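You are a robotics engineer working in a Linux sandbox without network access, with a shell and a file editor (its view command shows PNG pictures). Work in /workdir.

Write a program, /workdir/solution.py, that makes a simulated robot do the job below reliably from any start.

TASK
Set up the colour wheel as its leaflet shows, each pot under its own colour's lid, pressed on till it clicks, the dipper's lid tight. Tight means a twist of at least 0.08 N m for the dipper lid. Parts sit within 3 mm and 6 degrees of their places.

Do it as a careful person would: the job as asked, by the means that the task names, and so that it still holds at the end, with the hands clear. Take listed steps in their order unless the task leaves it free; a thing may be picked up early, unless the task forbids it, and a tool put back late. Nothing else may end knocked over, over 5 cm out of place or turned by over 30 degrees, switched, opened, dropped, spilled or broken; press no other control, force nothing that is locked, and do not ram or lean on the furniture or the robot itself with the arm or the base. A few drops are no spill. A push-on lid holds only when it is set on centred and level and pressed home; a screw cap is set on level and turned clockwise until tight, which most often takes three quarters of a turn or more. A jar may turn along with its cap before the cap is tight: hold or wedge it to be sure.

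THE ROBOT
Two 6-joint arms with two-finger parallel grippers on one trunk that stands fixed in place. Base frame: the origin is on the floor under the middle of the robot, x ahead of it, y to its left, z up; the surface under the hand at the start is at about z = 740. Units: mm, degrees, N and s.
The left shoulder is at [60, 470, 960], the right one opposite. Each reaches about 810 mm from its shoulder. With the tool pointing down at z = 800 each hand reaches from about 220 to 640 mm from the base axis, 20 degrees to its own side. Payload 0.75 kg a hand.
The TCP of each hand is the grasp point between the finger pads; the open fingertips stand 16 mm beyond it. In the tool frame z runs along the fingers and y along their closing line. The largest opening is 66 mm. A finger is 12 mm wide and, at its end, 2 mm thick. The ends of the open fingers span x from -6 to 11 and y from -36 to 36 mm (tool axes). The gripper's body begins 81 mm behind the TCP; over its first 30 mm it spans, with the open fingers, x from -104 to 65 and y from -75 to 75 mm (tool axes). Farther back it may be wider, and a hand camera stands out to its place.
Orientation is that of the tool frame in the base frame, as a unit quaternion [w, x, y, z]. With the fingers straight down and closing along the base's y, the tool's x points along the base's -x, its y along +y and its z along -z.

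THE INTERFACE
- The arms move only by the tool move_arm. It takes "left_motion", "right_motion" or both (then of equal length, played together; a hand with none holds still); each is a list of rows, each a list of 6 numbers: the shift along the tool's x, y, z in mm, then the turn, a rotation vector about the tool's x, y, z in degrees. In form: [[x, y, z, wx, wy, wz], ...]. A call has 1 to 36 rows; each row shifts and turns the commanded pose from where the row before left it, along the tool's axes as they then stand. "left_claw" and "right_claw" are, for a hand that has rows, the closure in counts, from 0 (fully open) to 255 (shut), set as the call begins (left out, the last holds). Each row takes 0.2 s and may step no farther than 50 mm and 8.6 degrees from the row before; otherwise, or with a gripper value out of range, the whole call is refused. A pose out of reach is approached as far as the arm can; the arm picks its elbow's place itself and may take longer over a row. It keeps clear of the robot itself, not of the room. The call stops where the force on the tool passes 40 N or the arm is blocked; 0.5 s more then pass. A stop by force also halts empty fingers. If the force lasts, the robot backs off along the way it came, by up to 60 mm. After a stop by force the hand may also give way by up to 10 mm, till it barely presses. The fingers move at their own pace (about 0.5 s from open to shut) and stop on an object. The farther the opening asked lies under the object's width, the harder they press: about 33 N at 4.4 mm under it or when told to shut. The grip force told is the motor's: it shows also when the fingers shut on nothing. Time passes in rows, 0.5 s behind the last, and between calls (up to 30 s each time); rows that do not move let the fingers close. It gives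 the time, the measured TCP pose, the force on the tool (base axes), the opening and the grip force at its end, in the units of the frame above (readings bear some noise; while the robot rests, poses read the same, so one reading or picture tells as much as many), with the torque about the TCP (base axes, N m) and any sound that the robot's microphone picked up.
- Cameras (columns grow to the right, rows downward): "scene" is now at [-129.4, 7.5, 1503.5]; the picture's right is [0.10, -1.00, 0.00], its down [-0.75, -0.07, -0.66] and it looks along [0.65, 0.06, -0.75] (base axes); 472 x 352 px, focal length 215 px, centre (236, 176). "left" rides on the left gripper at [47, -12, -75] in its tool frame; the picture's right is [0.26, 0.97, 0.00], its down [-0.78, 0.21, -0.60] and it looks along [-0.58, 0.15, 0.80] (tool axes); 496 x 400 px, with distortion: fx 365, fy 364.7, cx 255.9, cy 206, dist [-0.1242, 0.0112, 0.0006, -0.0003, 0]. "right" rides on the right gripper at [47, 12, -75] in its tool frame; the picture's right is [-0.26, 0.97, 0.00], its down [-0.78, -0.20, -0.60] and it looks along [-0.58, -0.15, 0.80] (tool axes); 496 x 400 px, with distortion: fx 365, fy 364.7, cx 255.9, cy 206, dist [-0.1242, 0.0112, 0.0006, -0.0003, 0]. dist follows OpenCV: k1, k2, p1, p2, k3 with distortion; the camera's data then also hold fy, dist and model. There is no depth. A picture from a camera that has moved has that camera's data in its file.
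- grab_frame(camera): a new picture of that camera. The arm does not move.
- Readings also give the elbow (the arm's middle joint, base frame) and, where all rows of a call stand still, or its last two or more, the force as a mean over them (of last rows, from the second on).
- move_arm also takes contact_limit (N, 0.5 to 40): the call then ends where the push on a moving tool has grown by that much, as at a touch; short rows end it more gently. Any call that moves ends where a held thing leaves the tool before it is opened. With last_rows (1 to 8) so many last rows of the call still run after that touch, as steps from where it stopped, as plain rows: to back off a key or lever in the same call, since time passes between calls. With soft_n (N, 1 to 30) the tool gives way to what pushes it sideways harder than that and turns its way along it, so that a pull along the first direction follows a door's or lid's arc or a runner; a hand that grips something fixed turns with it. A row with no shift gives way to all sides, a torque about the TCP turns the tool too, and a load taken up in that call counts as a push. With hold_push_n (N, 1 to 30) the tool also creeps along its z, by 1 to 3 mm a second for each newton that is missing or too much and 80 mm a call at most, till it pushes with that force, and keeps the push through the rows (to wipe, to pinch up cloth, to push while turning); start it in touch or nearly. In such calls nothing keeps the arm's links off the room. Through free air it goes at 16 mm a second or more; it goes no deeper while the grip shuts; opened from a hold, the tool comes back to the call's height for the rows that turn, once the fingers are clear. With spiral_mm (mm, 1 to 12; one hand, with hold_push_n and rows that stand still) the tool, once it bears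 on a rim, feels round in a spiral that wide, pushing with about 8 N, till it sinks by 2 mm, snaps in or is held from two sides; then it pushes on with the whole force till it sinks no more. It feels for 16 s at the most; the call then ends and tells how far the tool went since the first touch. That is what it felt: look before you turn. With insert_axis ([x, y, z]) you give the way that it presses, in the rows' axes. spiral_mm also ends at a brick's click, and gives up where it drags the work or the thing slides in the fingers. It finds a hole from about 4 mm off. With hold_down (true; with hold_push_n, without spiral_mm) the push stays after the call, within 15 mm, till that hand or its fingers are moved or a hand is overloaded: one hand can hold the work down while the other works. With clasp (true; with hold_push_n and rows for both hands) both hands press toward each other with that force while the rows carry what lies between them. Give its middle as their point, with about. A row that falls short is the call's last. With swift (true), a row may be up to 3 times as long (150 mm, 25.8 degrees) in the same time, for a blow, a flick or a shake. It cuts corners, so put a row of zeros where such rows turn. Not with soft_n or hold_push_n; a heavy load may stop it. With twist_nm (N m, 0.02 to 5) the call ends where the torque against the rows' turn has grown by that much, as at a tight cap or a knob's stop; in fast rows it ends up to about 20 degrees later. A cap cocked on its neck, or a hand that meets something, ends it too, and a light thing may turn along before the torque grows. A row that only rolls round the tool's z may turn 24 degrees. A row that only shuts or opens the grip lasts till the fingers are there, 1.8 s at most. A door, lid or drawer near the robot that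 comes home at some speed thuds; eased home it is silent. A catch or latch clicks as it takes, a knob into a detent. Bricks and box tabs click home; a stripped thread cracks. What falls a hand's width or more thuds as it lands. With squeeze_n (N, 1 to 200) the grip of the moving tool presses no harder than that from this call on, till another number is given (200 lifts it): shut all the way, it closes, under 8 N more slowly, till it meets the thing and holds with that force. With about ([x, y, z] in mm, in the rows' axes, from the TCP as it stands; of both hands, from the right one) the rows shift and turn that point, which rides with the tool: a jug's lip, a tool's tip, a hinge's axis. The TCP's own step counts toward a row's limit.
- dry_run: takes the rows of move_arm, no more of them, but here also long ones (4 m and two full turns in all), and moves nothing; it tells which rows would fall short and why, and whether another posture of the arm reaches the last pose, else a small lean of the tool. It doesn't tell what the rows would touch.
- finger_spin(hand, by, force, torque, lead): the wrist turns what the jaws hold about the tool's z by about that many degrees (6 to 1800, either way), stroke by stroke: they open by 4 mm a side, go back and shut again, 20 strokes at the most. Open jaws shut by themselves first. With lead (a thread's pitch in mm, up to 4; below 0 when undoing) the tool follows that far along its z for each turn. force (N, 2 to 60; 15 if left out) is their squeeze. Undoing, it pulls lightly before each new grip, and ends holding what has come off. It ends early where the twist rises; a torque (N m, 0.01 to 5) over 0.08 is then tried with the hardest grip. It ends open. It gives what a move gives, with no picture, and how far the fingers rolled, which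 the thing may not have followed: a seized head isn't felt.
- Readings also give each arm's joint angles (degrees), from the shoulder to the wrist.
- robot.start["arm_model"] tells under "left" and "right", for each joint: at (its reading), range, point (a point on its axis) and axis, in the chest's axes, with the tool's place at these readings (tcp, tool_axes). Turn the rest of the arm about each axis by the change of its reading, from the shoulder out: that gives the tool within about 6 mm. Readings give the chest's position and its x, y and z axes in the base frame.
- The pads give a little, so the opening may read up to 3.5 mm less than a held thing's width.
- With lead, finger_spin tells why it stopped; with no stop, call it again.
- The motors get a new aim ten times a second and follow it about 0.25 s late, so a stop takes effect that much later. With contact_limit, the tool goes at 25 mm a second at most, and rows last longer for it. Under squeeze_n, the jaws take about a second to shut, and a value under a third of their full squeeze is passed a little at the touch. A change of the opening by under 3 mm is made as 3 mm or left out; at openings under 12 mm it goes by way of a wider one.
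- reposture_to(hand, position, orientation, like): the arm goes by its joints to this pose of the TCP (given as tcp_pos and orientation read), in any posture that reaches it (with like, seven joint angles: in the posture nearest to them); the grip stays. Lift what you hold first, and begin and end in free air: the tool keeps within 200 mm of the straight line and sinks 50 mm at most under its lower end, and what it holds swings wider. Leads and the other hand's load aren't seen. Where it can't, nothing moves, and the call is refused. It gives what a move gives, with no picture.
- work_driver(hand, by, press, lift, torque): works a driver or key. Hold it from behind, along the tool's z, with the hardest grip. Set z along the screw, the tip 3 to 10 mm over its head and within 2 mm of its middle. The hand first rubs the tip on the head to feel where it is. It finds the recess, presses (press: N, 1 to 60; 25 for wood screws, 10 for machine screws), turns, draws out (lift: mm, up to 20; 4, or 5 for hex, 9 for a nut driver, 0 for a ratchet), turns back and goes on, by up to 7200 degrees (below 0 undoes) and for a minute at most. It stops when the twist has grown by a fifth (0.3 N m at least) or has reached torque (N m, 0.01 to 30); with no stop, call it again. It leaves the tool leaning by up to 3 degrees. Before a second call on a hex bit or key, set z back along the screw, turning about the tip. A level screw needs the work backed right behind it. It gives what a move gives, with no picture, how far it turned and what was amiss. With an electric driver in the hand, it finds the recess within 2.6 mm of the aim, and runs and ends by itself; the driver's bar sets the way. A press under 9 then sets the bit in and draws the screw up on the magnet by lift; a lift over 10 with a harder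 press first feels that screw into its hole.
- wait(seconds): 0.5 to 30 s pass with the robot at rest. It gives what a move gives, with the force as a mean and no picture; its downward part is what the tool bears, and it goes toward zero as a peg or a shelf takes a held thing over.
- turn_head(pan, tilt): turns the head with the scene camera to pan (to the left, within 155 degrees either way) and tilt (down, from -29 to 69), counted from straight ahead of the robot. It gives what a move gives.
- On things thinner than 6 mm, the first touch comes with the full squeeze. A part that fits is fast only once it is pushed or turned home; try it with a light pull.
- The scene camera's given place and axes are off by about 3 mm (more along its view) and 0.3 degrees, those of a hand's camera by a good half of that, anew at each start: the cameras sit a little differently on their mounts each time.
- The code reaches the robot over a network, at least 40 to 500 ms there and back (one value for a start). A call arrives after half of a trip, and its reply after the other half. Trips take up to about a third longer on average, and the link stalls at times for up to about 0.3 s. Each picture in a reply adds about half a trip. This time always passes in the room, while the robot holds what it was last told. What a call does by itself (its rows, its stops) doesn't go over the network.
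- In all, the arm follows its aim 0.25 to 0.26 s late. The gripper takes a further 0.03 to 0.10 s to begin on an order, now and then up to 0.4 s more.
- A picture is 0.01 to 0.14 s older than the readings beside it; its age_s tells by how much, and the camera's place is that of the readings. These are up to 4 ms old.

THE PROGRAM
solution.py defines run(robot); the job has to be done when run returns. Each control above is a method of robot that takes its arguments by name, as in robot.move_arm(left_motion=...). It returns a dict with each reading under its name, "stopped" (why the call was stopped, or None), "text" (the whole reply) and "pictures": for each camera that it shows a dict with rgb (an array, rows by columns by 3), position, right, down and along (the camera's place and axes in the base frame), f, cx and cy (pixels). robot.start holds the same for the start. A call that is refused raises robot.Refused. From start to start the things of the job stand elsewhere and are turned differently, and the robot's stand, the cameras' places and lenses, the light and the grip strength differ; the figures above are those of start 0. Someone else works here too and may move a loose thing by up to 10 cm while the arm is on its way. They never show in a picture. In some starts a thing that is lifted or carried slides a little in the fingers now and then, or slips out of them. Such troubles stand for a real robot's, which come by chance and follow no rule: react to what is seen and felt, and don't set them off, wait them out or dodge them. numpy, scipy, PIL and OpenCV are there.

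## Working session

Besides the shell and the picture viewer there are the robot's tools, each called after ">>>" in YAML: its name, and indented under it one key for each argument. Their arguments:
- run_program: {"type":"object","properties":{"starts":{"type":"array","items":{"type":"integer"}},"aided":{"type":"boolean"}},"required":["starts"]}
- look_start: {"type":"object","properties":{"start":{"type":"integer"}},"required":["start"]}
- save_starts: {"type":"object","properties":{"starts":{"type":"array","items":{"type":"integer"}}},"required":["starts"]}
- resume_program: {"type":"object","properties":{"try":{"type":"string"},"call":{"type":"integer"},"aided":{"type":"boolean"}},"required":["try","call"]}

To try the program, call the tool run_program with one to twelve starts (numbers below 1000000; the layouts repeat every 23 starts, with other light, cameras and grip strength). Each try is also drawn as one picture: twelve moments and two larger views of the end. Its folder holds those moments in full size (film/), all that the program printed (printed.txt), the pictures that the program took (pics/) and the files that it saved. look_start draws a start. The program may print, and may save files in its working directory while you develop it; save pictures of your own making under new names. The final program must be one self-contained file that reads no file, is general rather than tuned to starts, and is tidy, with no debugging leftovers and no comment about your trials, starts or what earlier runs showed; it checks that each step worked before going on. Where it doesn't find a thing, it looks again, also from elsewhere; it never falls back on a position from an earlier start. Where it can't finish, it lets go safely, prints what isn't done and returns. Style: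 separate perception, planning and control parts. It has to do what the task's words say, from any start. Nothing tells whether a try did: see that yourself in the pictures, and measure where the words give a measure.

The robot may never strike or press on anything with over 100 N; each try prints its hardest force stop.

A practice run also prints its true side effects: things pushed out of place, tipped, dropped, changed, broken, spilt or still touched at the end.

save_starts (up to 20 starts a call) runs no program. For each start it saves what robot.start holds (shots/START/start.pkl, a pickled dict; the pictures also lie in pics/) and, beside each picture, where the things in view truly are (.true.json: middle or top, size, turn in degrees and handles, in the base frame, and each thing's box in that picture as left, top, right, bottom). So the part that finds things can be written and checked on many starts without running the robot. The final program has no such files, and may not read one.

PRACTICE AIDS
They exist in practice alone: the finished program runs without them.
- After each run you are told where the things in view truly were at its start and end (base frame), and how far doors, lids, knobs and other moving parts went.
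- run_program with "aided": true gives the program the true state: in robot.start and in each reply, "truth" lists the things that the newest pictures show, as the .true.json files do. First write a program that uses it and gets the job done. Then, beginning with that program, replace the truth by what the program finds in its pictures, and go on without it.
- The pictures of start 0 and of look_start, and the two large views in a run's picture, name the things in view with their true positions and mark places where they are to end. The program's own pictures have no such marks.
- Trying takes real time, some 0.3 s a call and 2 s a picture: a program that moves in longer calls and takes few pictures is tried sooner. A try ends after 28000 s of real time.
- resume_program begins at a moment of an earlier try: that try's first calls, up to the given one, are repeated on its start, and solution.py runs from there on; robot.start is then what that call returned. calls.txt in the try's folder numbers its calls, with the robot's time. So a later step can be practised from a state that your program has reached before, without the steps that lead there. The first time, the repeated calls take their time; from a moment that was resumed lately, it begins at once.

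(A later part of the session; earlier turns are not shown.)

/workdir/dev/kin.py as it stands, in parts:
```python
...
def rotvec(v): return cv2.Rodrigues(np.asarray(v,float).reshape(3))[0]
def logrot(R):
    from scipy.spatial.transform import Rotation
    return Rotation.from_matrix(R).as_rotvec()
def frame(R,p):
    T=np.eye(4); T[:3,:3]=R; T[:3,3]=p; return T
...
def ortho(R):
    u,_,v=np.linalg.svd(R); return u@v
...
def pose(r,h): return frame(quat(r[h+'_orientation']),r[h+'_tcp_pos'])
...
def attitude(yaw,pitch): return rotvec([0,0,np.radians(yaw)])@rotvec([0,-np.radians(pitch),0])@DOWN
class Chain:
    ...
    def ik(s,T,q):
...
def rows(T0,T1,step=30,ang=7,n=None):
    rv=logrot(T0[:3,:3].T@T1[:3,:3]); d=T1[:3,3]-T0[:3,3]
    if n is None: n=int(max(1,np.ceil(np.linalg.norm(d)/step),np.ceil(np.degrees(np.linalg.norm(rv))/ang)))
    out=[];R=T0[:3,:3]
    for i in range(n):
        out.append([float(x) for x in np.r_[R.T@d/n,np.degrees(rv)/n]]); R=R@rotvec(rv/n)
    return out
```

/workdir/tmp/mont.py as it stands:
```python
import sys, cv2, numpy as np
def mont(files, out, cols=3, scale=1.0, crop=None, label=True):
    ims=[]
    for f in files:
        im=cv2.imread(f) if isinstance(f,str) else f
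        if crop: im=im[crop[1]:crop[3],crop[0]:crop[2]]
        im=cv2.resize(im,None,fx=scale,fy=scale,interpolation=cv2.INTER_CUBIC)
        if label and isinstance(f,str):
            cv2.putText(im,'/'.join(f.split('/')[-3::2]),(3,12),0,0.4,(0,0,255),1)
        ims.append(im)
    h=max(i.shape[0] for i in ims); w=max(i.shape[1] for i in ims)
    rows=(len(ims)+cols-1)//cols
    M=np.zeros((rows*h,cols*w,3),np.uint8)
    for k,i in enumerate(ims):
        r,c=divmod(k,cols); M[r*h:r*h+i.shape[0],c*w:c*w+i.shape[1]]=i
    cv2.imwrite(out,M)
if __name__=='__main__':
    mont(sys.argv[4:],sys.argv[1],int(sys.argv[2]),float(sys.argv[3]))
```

View /workdir/tmp/a.png

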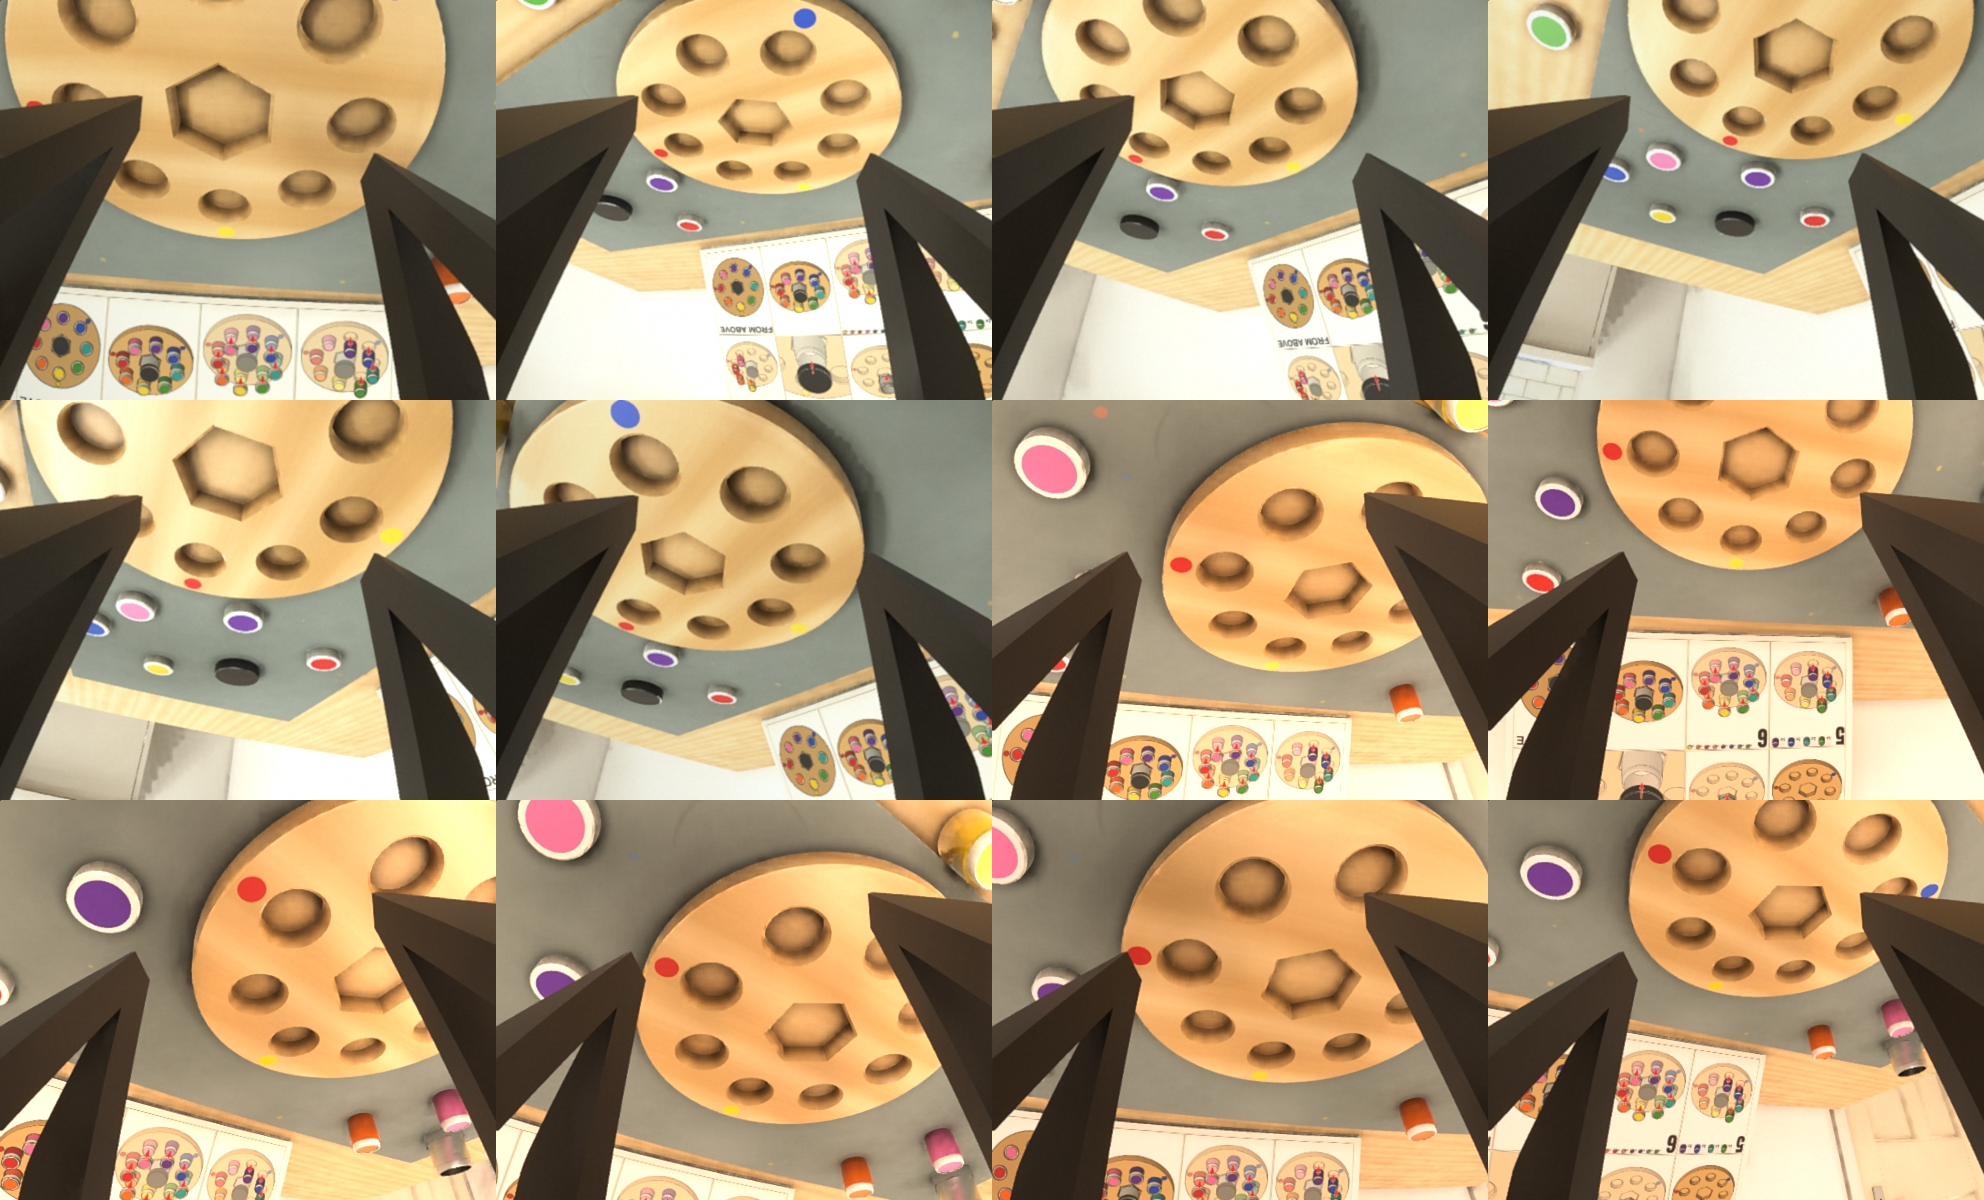

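```bash
cd /workdir; cat > dev/cam.py <<'E'
from kin import *
class View:
    def __init__(s,pic):
        s.rgb=pic['rgb']; s.f=np.array([pic['f'],pic.get('fy',pic['f'])]); s.c=np.array([pic['cx'],pic['cy']],float)
        s.dist=np.array(pic.get('dist',np.zeros(5)),float)
        s.T=frame(ortho(np.array([pic['right'],pic['down'],pic['along']]).T),pic['position'])
        s.img=s.rgb.astype(np.float32)
    def pix(s,P):
        z=np.maximum(P[...,2],1e-3); x=P[...,0]/z; y=P[...,1]/z
        k1,k2,p1,p2,k3=s.dist; r=np.minimum(x*x+y*y,2.5); g=1+r*(k1+r*(k2+r*k3))
        return np.stack([x*g+2*p1*x*y+p2*(r+2*x*x),y*g+p1*(r+2*y*y)+2*p2*x*y],-1)*s.f+s.c-0.5
    def project(s,P,T=None):
        T=s.T if T is None else T
        return s.pix((P-T[:3,3])@T[:3,:3])
    def ray(s,uv):
        uv=np.asarray(uv,float); K=np.array([[s.f[0],0,s.c[0]-.5],[0,s.f[1],s.c[1]-.5],[0,0,1]])
        n=cv2.undistortPointsIter(uv.reshape(-1,1,2),K,s.dist,None,None,(3,30,1e-9)).reshape(uv.shape)
        return np.concatenate([n,np.ones(n.shape[:-1]+(1,))],-1)
    def sample(s,uv,img=None):
        img=s.img if img is None else img
        u=uv.astype(np.float32)
        return cv2.remap(img,u[...,0],u[...,1],cv2.INTER_LINEAR,borderMode=cv2.BORDER_REPLICATE)
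    def plane(s,c,half,res,T=None,img=None):
        g=np.arange(-half,half+1e-6,res); X,Y=np.meshgrid(g,g,indexing='ij')
        P=np.stack([c[0]-X,c[1]-Y,c[2]+0*X],-1)
        return s.sample(s.project(P,T),img)
E
cat > tmp/an2.py <<'E'
import sys; sys.path.insert(0,'dev'); sys.path.insert(0,'tmp')
from cam import *
from mont import mont
L=pickle.load(open('runs/005_start1/log.pkl','rb'))
V=[e for e in L['log'] if e['tag']=='view']
ims=[]
for e in V[0:3]+V[36:39]:
    v=View(e['pic']); im=v.plane([510,10,769],130,0.4).astype(np.uint8)[:,:,::-1].copy()
    cv2.circle(im,(325,325),int(101/.4),(255,0,0),1)
    for k in range(8): cv2.circle(im,(int(325+68/.4*np.cos(k*np.pi/4)),int(325+68/.4*np.sin(k*np.pi/4))),int(17/.4),(255,0,0),1)
    ims.append(im)
mont(ims,'tmp/a.png',3,1)
E
python3 tmp/an2.py
```

```text
(no output)
```

View /workdir/tmp/a.png

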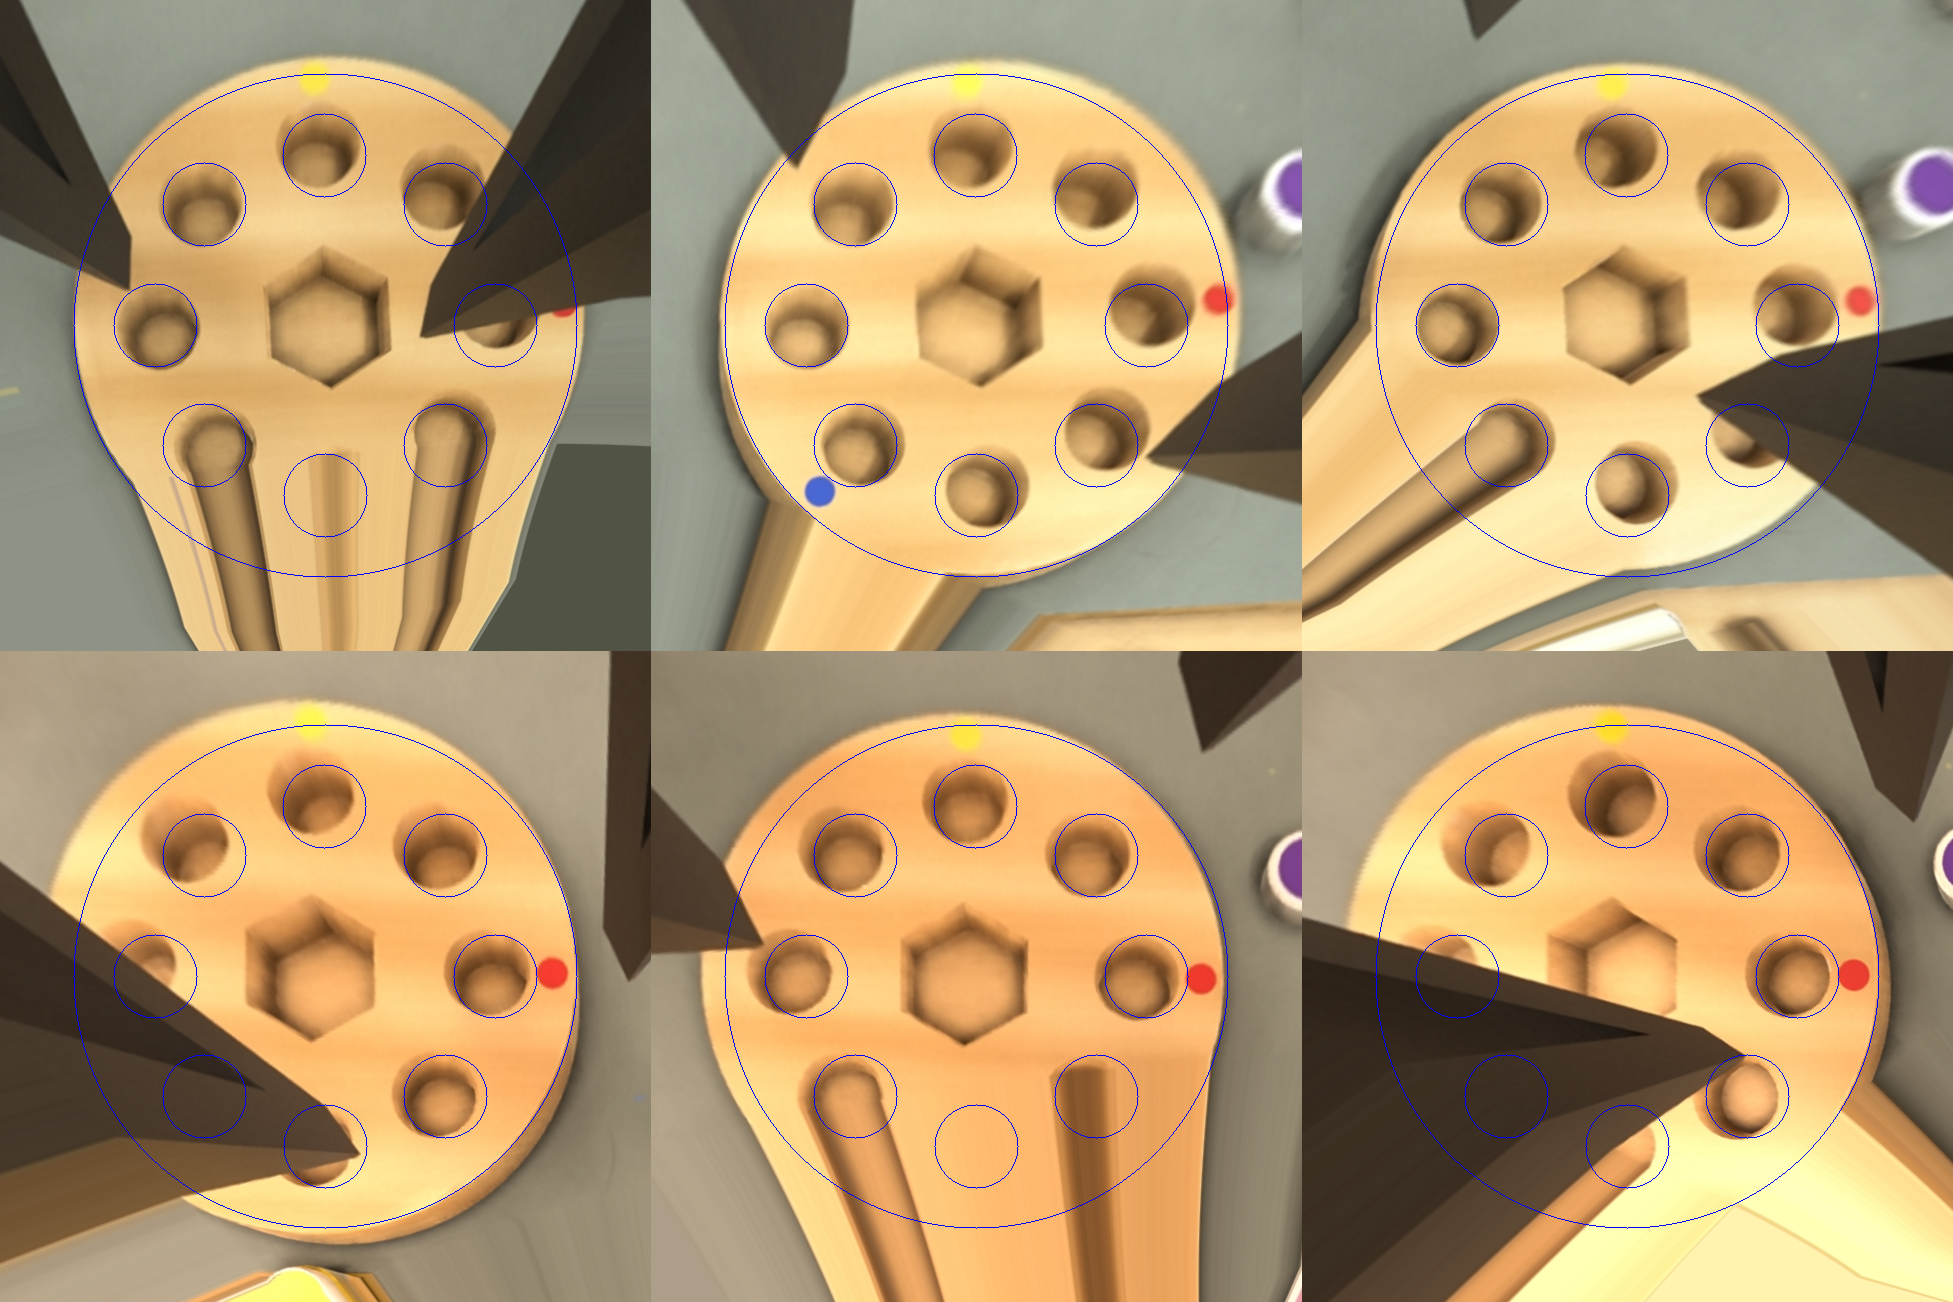

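```bash
cd /workdir; cat > dev/fit0.py <<'E'
from cam import *
from scipy.ndimage import gaussian_filter1d
G=dict(ring=68.,hole=17.,hex=25.,rim=101.,dring=93.,dot=6.)
def circ(c,r,n):
    a=(np.arange(n)+.5)*2*np.pi/n; N=np.stack([np.cos(a),np.sin(a),0*a],1); return np.array(c)+r*N,N
def model(G):
    P=[];N=[];K=[]
    def add(p,n,k): P.append(p);N.append(n);K.append(np.full(len(p),k))
    add(*circ([0,0,0],G['rim'],160),0)
    for k in range(8):
        a=k*np.pi/4; add(*circ([G['ring']*np.cos(a),G['ring']*np.sin(a),0],G['hole'],36),1)
    for k in range(6):
        a=np.pi/6+k*np.pi/3; n=np.array([np.cos(a),np.sin(a),0]); t=np.array([-n[1],n[0],0])
        add(G['hex']*n+np.linspace(-11,11,10)[:,None]*t,np.tile(n,(10,1)),2)
    for a in np.radians([0,-90,135]): add(*circ([G['dring']*np.cos(a),G['dring']*np.sin(a),0],G['dot'],20),3)
    return np.vstack(P),np.vstack(N),np.concatenate(K)
def perturb(T,x): return frame(rotvec(x[3:])@T[:3,:3],T[:3,3]+x[:3])
def find(v,T,P,N,K,span):
    u=v.project(P,T); t=v.project(P+0.1*np.cross([0,0,1],N),T)-u; o=v.project(P+0.1*N,T)-u
    n=np.stack([t[:,1],-t[:,0]],1); n/=np.linalg.norm(n,axis=1)[:,None]+1e-12; n*=np.sign((n*o).sum(1))[:,None]
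    s=np.arange(-span-3,span+3.01,.5)
    U=u[:,None]+s[None,:,None]*n[:,None]
    I=v.sample(U)
    h,w=v.rgb.shape[:2]
    ok=(U[...,0].min(1)>0)&(U[...,0].max(1)<w-1)&(U[...,1].min(1)>0)&(U[...,1].max(1)<h-1)&(v.sample(U,v.mask).max(1)<.5)
    D=gaussian_filter1d(I,2,axis=1,order=1)*2
    lum=D.sum(2)/3
    S=np.where((K==0)[:,None],-lum,np.where((K==3)[:,None],np.linalg.norm(D,axis=2)/1.7,lum))
    pk=(S[:,1:-1]>=S[:,:-2])&(S[:,1:-1]>S[:,2:])&(np.abs(s[1:-1])<=span)
    sc=np.where(pk,np.minimum(S[:,1:-1],8)*np.exp(-.5*(s[1:-1]/span)**2*2),0)
    i=sc.argmax(1)+1; r=np.arange(len(P)); a,b,c=S[r,i-1],S[r,i],S[r,i+1]
    d=s[i]+.5*.5*(a-c)/np.minimum(a-2*b+c,-1e-6)
    ok&=(sc.max(1)>1)&(b>2)
    return u+d[:,None]*n,n,ok,b
def solve(v,T,P,m,n,ok,sig):
    for it in range(4):
        f=lambda T:((v.project(P[ok],T)-m[ok])*n[ok]).sum(1)
        r=f(T); J=np.stack([(f(perturb(T,e))-r)/e.sum() for e in np.diag([.01]*3+[1e-4]*3)],1)
        w=1/(1+(r/sig)**2)**2
        H=J.T@(J*w[:,None])+np.diag([.01]*3+[100]*3)*sig**2
        T=perturb(T,-np.linalg.solve(H,J.T@(w*r)))
    return T,r
def coarse(v,c):
    im=np.log(v.plane(c,130,1.).mean(2)+10); ok=v.plane(c,130,1.,img=v.mask)<.5
    g=np.arange(-130,131); X,Y=np.meshgrid(g,g,indexing='ij'); u=v.project(np.stack([c[0]-X,c[1]-Y,c[2]+0*X],-1))
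    ok&=(u[...,0]>0)&(u[...,0]<495)&(u[...,1]>0)&(u[...,1]<399)
    okf=ok.astype(np.float32); im=im.astype(np.float32)
    r=np.hypot(X,Y)[108:153,108:153]; ki=(r<14).astype(np.float32); ko=((r>18)&(r<22.5)).astype(np.float32)
    F=lambda k:(cv2.filter2D(im*okf,-1,k)/(cv2.filter2D(okf,-1,k)+1e-3),cv2.filter2D(okf,-1,k)/k.sum())
    (a,wa),(b,wb)=F(ki),F(ko); S=np.clip(b-a,-.1,.4)*wa*wb
    best=(-1,)
    for th in np.radians([-6,-3,0,3,6]):
        acc=0
        for k in range(8):
            i=130-int(round(68*np.cos(k*np.pi/4+th))); j=130-int(round(68*np.sin(k*np.pi/4+th))); acc=acc+S[i-28:i+29,j-28:j+29]
        i,j=np.unravel_index(acc.argmax(),acc.shape)
        if acc.max()>best[0]: best=(acc.max(),28-i,28-j,th)
    D=frame(rotvec([0,0,best[3]]),np.array(c)+[best[1],best[2],0])
    return frame(np.eye(3),c)@inv(D)@v.T
def fit(v,c,G=G,T=None):
    P,N,K=model(G); P=P+c
    spans=(3,2,2)
    if T is None: T=coarse(v,c); spans=(14,10,7,5,3,2,2)
    for span in spans:
        m,n,ok,b=find(v,T,P,N,K,span); T,r=solve(v,T,P,m,n,ok,max(.6,span/3))
    return T,(m,n,ok,K,r)
E
cat > tmp/an3.py <<'E'
import sys; sys.path.insert(0,'dev'); sys.path.insert(0,'tmp')
from fit0 import *
from mont import mont
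np.set_printoptions(precision=2,suppress=True,linewidth=200)
L=pickle.load(open(sys.argv[1]+'/log.pkl','rb'))
c=np.array([t['centre'] for t in L['start']['truth'] if 'disc' in t['name']][0])+[0,0,9.]
V=[e for e in L['log'] if 'pic' in e]
mask={h:cv2.dilate((np.percentile([e['pic']['rgb'].max(2) for e in V if e['h']==h and e['tag']=='view'],75,axis=0)<100).astype(np.float32),np.ones((7,7))) for h in('left','right')}
out=[]
for e in V:
    v=View(e['pic']); v.mask=mask[e['h']]
    T,info=fit(v,c); e['v']=v; e['Tc']=T; e['info']=info
for rnd in range(4):
    keys=list(G); H=np.zeros((6,6)); g=np.zeros(6)
    for e in V:
        if e['tag']!='view': continue
        v=e['v']; T=e['Tc']; m,n,ok,K,r=e['info']
        f=lambda T,G:((v.project(model(G)[0][ok]+c,T)-m[ok])*n[ok]).sum(1)
        r=f(T,G); w=1/(1+(r/.6)**2)**2
        J=np.stack([(f(perturb(T,x),G)-r)/x.sum() for x in np.diag([.01]*3+[1e-4]*3)],1)
        Jg=np.stack([(f(T,{**G,k:G[k]+.01})-r)/.01 for k in keys],1)
        Jg=Jg-J@np.linalg.solve(J.T@(J*w[:,None]),J.T@(Jg*w[:,None]))
        H+=Jg.T@(Jg*w[:,None]); g+=Jg.T@(w*r)
    H[0,0]+=1e9
    for k,d in zip(keys,-np.linalg.solve(H,g)): G[k]+=d
    print({k:round(x,2) for k,x in G.items()})
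    for e in V: e['Tc'],e['info']=fit(e['v'],c,G,e['Tc'])
ims=[]
for i,e in enumerate(V):
    v=e['v']; m,n,ok,K,r=e['info']; Tt=pose(e['r'],e['h']); Ttrue=e['Tc']@inv(v.T)@Tt
    if e['tag']=='view' and i%3==0: print(e['h'],ok.sum(),(np.abs(r)<.7).mean().round(2),np.median(np.abs(r)).round(2),(Ttrue-Tt)[:3,3],np.degrees(logrot(Ttrue[:3,:3]@Tt[:3,:3].T)))
    if i in(0,1,2,len(V)//2,len(V)//2+1,len(V)//2+2):
        im=cv2.resize(v.rgb[:,:,::-1],None,fx=2,fy=2,interpolation=cv2.INTER_CUBIC)
        for p,x in zip(m[ok],r): cv2.circle(im,(int(p[0]*2+1),int(p[1]*2+1)),1,(255,0,0) if abs(x)<.7 else (0,0,255),-1)
        ims.append(im)
mont(ims,'tmp/a.png',3,.66)
pickle.dump(dict(start={k:x for k,x in L['start'].items() if k!='pictures'},log=[dict(h=e['h'],tag=e['tag'],r=e['r'],q=e['q'],T=e['T'],Tc=e['Tc'],Tr=e['v'].T,good=(np.abs(e['info'][4])<.7).sum()) for e in V]),open(sys.argv[1]+'/fit.pkl','wb'))
E
time python3 tmp/an3.py runs/005_start1
```

```text
{'ring': np.float64(68.0), 'hole': np.float64(16.66), 'hex': np.float64(24.84), 'rim': np.float64(101.82), 'dring': np.float64(93.49), 'dot': np.float64(6.0)}
{'ring': np.float64(68.0), 'hole': np.float64(16.57), 'hex': np.float64(24.77), 'rim': np.float64(102.04), 'dring': np.float64(93.56), 'dot': np.float64(6.0)}
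{'ring': np.float64(68.0), 'hole': np.float64(16.53), 'hex': np.float64(24.73), 'rim': np.float64(102.12), 'dring': np.float64(93.57), 'dot': np.float64(6.0)}
{'ring': np.float64(68.0), 'hole': np.float64(16.51), 'hex': np.float64(24.71), 'rim': np.float64(102.16), 'dring': np.float64(93.58), 'dot': np.float64(6.01)}
left 336 0.83 0.28 [-1.27  2.49  1.02] [ 0.57  0.75 -3.23]
left 377 0.94 0.15 [-0.24  2.86  1.63] [-0.33 -0.61 -3.24]
left 314 0.92 0.16 [-0.62  3.19  1.99] [-0.51 -0.38 -3.53]
left 512 0.84 0.19 [-0.73  1.72  1.68] [-0.49  0.92 -3.27]
left 257 0.89 0.2 [-0.32  3.15  1.81] [-0.05 -0.6  -3.27]
left 262 0.84 0.25 [-1.33  2.52  1.14] [ 0.55  0.07 -3.23]
left 410 0.88 0.16 [-0.53  3.02  1.51] [-0.64  0.09 -3.56]
left 405 0.8 0.24 [-0.39  2.81  0.21] [ 0.92  0.64 -2.79]
left 444 0.83 0.24 [0.02 1.89 0.72] [ 0.15 -0.02 -3.01]
left 303 0.79 0.26 [-0.99  3.05  1.81] [ 0.15  0.16 -3.39]
left 135 0.9 0.15 [-1.49  4.    0.84] [ 1.23  0.27 -3.19]
left 111 0.93 0.14 [-1.18  5.09 -0.03] [ 0.94  0.08 -3.17]
right 337 0.82 0.23 [ 1.87 -1.02 -3.09] [-0.49  0.58  0.68]
right 457 0.91 0.18 [ 1.73 -1.17 -3.39] [-0.67  0.39  0.63]
right 449 0.79 0.23 [ 3.66 -2.36 -3.31] [-1.04  0.14  0.29]
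right 454 0.87 0.18 [ 1.41 -2.19 -3.29] [-0.59  0.29  0.65]
right 444 0.89 0.19 [ 2.25 -2.2  -3.1 ] [-0.88  0.2   0.47]
right 446 0.88 0.19 [ 1.48 -1.66 -3.17] [-0.37  0.64  0.68]
right 413 0.79 0.3 [ 2.27 -2.65 -3.23] [-0.71  0.22  0.59]
right 417 0.89 0.16 [ 2.37 -2.27 -3.22] [-0.87  0.25  0.41]
right 430 0.8 0.26 [ 1.1  -0.43 -3.12] [-0.3   0.57  0.75]
right 364 0.86 0.22 [ 2.99 -1.57 -3.76] [-0.76  0.3   0.37]
right 494 0.86 0.19 [ 1.   -1.25 -2.98] [-0.41  0.53  0.78]
right 444 0.86 0.21 [ 1.77 -1.76 -2.64] [-0.72  0.49  0.56]
real	0m20.156s
user	0m19.304s
sys	0m0.529s
```

View /workdir/tmp/a.png

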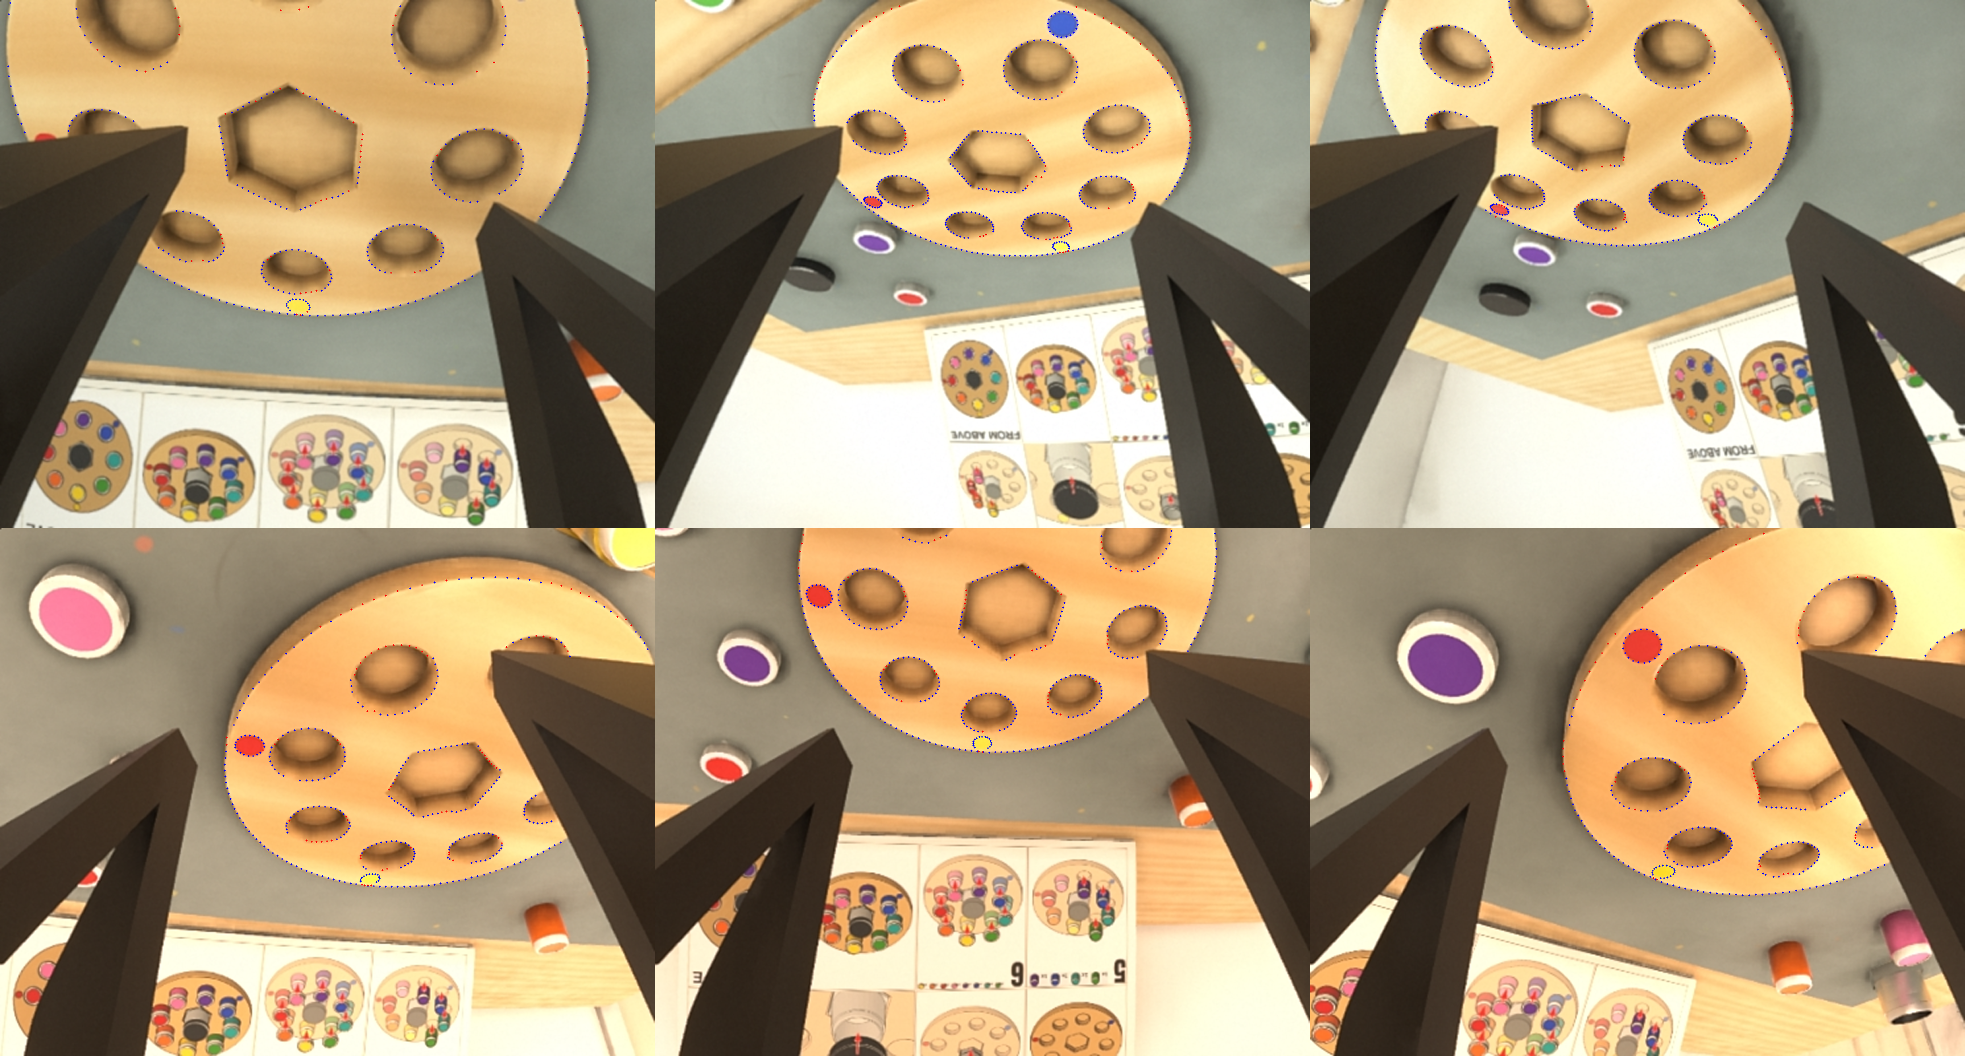

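```bash
cd /workdir; cat > tmp/an4.py <<'E'
import sys; sys.path.insert(0,'dev'); sys.path.insert(0,'tmp')
from fit0 import *
from scipy.optimize import least_squares
np.set_printoptions(precision=2,suppress=True,linewidth=200)
L=pickle.load(open(sys.argv[1]+'/fit.pkl','rb'))
c=np.array([t['centre'] for t in L['start']['truth'] if 'disc' in t['name']][0])+[0,0,9.]
for h in('left','right'):
    ch=Chain(L['start'],h); E=[e for e in L['log'] if e['h']==h and e['good']>200]
    M=[inv(pose(e['r'],h))@e['Tr'] for e in E]
    print(h,'mount',np.mean([m[:3,3] for m in M],0),np.std([m[:3,3] for m in M],0)); Mn=frame(ortho(np.mean([m[:3,:3] for m in M],0)),np.mean([m[:3,3] for m in M],0))
    print(np.array2string(Mn,precision=4), np.std([np.degrees(logrot(m[:3,:3]@Mn[:3,:3].T)) for m in M],0))
    for e in E:
        e['qm']=np.radians(np.array(e['r'][h+'_joint angles'])[ch.idx]); e['qi']=ch.ik(e['Tr']@inv(Mn),e['qm'])
        T,J,P,A=ch.fk(e['qm'],True); e['J']=J
        w=P[4]; com=[(P[1]+P[2])/2,(P[2]+w)/2,(w+T[:3,3])/2+0*w]; ms=[.8,.9,1.]
        e['tau']=np.array([sum(m*9.8e-3*np.cross(x-P[j],[0,0,-1])@A[j] for k,(m,x) in enumerate(zip(ms,com)) if k>=[0,0,1,2,2,2][j]) for j in range(6)])
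    print('ik-vs-read',np.degrees(np.std([e['qi']-e['qm'] for e in E if e['qi'] is not None],0)))
    for mode in('off','off+sag','off+sag+dir'):
        def res(x):
            out=[]
            for e in E:
                d=x[:6].copy()
                if 'sag' in mode: d=d+x[13:19]*e['tau']
                if 'dir' in mode: d=d+x[19:25]*np.clip(np.degrees(e['q']-e['qm']+np.radians([0,.55,-.1,.1,.15,0]))/[.3,.7,.3,.3,.3,.3],-1,1)
                Tt=ch.fk(e['qm']+np.radians(d))@inv(ch.fk(e['qm']))@e['Tr']@frame(rotvec(np.radians(x[9:12])),x[6:9])
                Tc=e['Tc'].copy(); Tc[:3,3]=c+(Tc[:3,3]-c)*(1+x[12]/100)
                a=Tt@inv(Mn); b=Tc@inv(Mn)
                out.append(np.r_[(a-b)[:3,3],np.degrees(logrot(a[:3,:3]@b[:3,:3].T))*3])
            return np.r_[np.ravel(out),x[:6]*.1,x[6:9]*.3,x[9:12]*2,x[13:]*.2]
        s=least_squares(res,np.zeros(25)); r=s.fun[:6*len(E)].reshape(-1,6)/[1,1,1,3,3,3]
        print(mode,'\n  off',s.x[:6],'mount',s.x[6:12],'scale',s.x[12].round(2),'sag',s.x[13:19],'dir',s.x[19:],'\n  rms',r.std(0))
E
time python3 tmp/an4.py runs/005_start1
```

```text
left mount [ 46.85 -12.41 -74.77] [0.2  0.25 0.17]
[[  0.2561  -0.7758  -0.5766  46.8518]
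 [  0.9666   0.2063   0.1518 -12.408 ]
 [  0.0012  -0.5962   0.8028 -74.7665]
 [  0.       0.       0.       1.    ]] [0.04 0.05 0.06]
ik-vs-read [0.03 0.05 0.09 0.04 0.06 0.04]
off 
  off [-0.43 -0.18 -0.1   0.99  0.7  -4.04] mount [ 0.48 -0.72 -1.26 -0.05 -0.15 -0.1 ] scale 0.46 sag [0. 0. 0. 0. 0. 0.] dir [0. 0. 0. 0. 0. 0.] 
  rms [0.24 0.23 0.33 0.06 0.09 0.04]
off+sag 
  off [-0.43 -0.31  0.11  0.99  0.72 -4.04] mount [ 0.48 -0.88 -1.06 -0.09 -0.15 -0.11] scale 0.51 sag [-0.    0.01 -0.05  0.24  0.13 -0.01] dir [0. 0. 0. 0. 0. 0.] 
  rms [0.24 0.23 0.33 0.06 0.08 0.04]
off+sag+dir 
  off [-0.43 -0.35  0.1   0.99  0.73 -4.04] mount [ 0.54 -1.01 -1.13 -0.09 -0.15 -0.11] scale 0.5 sag [ 0.    0.02 -0.06  0.19  0.22 -0.01] dir [-0.   -0.03 -0.02  0.01 -0.    0.01] 
  rms [0.23 0.23 0.3  0.06 0.08 0.04]
right mount [ 47.51  12.32 -76.21] [0.18 0.21 0.17]
[[ -0.2566  -0.7765  -0.5755  47.507 ]
 [  0.9665  -0.2059  -0.1531  12.3154]
 [  0.0003  -0.5955   0.8034 -76.2119]
 [  0.       0.       0.       1.    ]] [0.06 0.04 0.04]
ik-vs-read [0.03 0.04 0.06 0.04 0.05 0.03]
off 
  off [-0.21  0.46 -0.51 -0.02  0.97 -0.82] mount [-0.34  0.4   1.09 -0.14  0.08  0.07] scale 0.34 sag [0. 0. 0. 0. 0. 0.] dir [0. 0. 0. 0. 0. 0.] 
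  rms [0.27 0.31 0.27 0.06 0.07 0.05]
off+sag 
  off [-0.21  0.57 -0.36 -0.02  0.95 -0.82] mount [-0.34  0.21  1.22 -0.13  0.08  0.07] scale 0.35 sag [ 0.   -0.01 -0.04 -0.08  0.15 -0.  ] dir [0. 0. 0. 0. 0. 0.] 
  rms [0.28 0.29 0.27 0.07 0.06 0.05]
off+sag+dir 
  off [-0.21  0.52 -0.3  -0.    0.96 -0.82] mount [-0.37  0.16  1.11 -0.13  0.08  0.07] scale 0.4 sag [ 0.   -0.01 -0.05 -0.11  0.16  0.  ] dir [ 0.   -0.    0.    0.02  0.03  0.01] 
  rms [0.27 0.26 0.27 0.07 0.06 0.05]
real	0m15.908s
user	0m16.096s
sys	0m0.100s
```

```bash
cd /workdir; cat > solution.py <<'E'
import sys; sys.path.insert(0,'/workdir/dev')
from kin import *
np.set_printoptions(precision=2,suppress=True,linewidth=200)
def run(robot):
    log=[]; rng=np.random.default_rng(1)
    H=('left','right')
    ch={h:Chain(robot.start,h) for h in H}
    cmd={h:pose(robot.start,h) for h in H}
    qc={h:ch[h].at.copy() for h in H}
    def show(h,r,tag):
        print(tag,r['t'],np.array(r[h+'_joint angles'])[ch[h].idx]-np.degrees(qc[h]),(pose(r,h)-cmd[h])[:3,3],r[h+'_gripper_width'],r[h+'_force'])
    def go(h,T,tag,pic=False,still=0,n=None,**k):
        q=ch[h].ik(T,qc[h])
        if q is None or q[2]<np.radians(25): return False
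        r=robot.move_arm(**{h+'_motion':rows(cmd[h],T,n=n)+[[0.]*6]*still},**k); cmd[h]=T; qc[h]=q
        e=dict(h=h,T=T,q=q,r={a:b for a,b in r.items() if a not in('truth','pictures')},tag=tag)
        if pic:
            g=robot.grab_frame(camera=h); e['pic']=g['pictures'][h]; e['truth']=g.get('truth')
        if tag!='view': show(h,r,tag)
        log.append(e); return True
    disc=np.array([t['centre'] for t in robot.start['truth'] if 'disc' in t['name']][0])
    for h,sg in (('left',1),('right',-1)):
        o=H[1-H.index(h)]
        go(o,frame(attitude(sg*20,0),[330,-sg*380,960]),'park')
        sh=ch[h].shoulder
        n=0
        while n<14:
            p=disc+np.r_[rng.uniform(-180,30),sg*rng.uniform(-30,180),rng.uniform(75,220)]
            az=np.degrees(np.arctan2(*(p-sh)[1::-1]))
            az2=np.degrees(np.arctan2(*(disc-p)[1::-1]))
            yaw=az+rng.uniform(-50,50)
            if np.linalg.norm((disc-p)[:2])>50 and abs((yaw-az2+180)%360-180)>30: continue
            T=frame(attitude(yaw,rng.uniform(-5,20)),p)
            if go(h,T,'view',True,still=2): n+=1
        p=disc+[-70,sg*70,110]; az=np.degrees(np.arctan2(*(p-sh)[1::-1]))
        T=frame(attitude(az,20),p)
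        go(h,T,'base')
        if h=='left':
            for i in range(4): show(h,robot.wait(seconds=.5),'wait')
            show(h,robot.wait(seconds=10),'wait10')
            for i in range(5): go(h,T,'zero1')
            for i in range(4): go(h,T,'zero6',still=5)
            for n in (1,3,10):
                for i in range(3):
                    go(h,frame(T[:3,:3],p+[0,0,20]),'up',n=n)
                    go(h,T,'down%d'%n,n=n)
        go(h,frame(attitude(-sg*30,0),[330,sg*150,900]),'wood')
        for c in (0,40,80,100,120,140,160,200,230,255,128,0):
            go(h,cmd[h],'claw%d'%c,pic=True,still=3,**{h+'_claw':c})
    pickle.dump(dict(start=robot.start,log=log),open('log.pkl','wb'))
E
```

```text
(no output)
```

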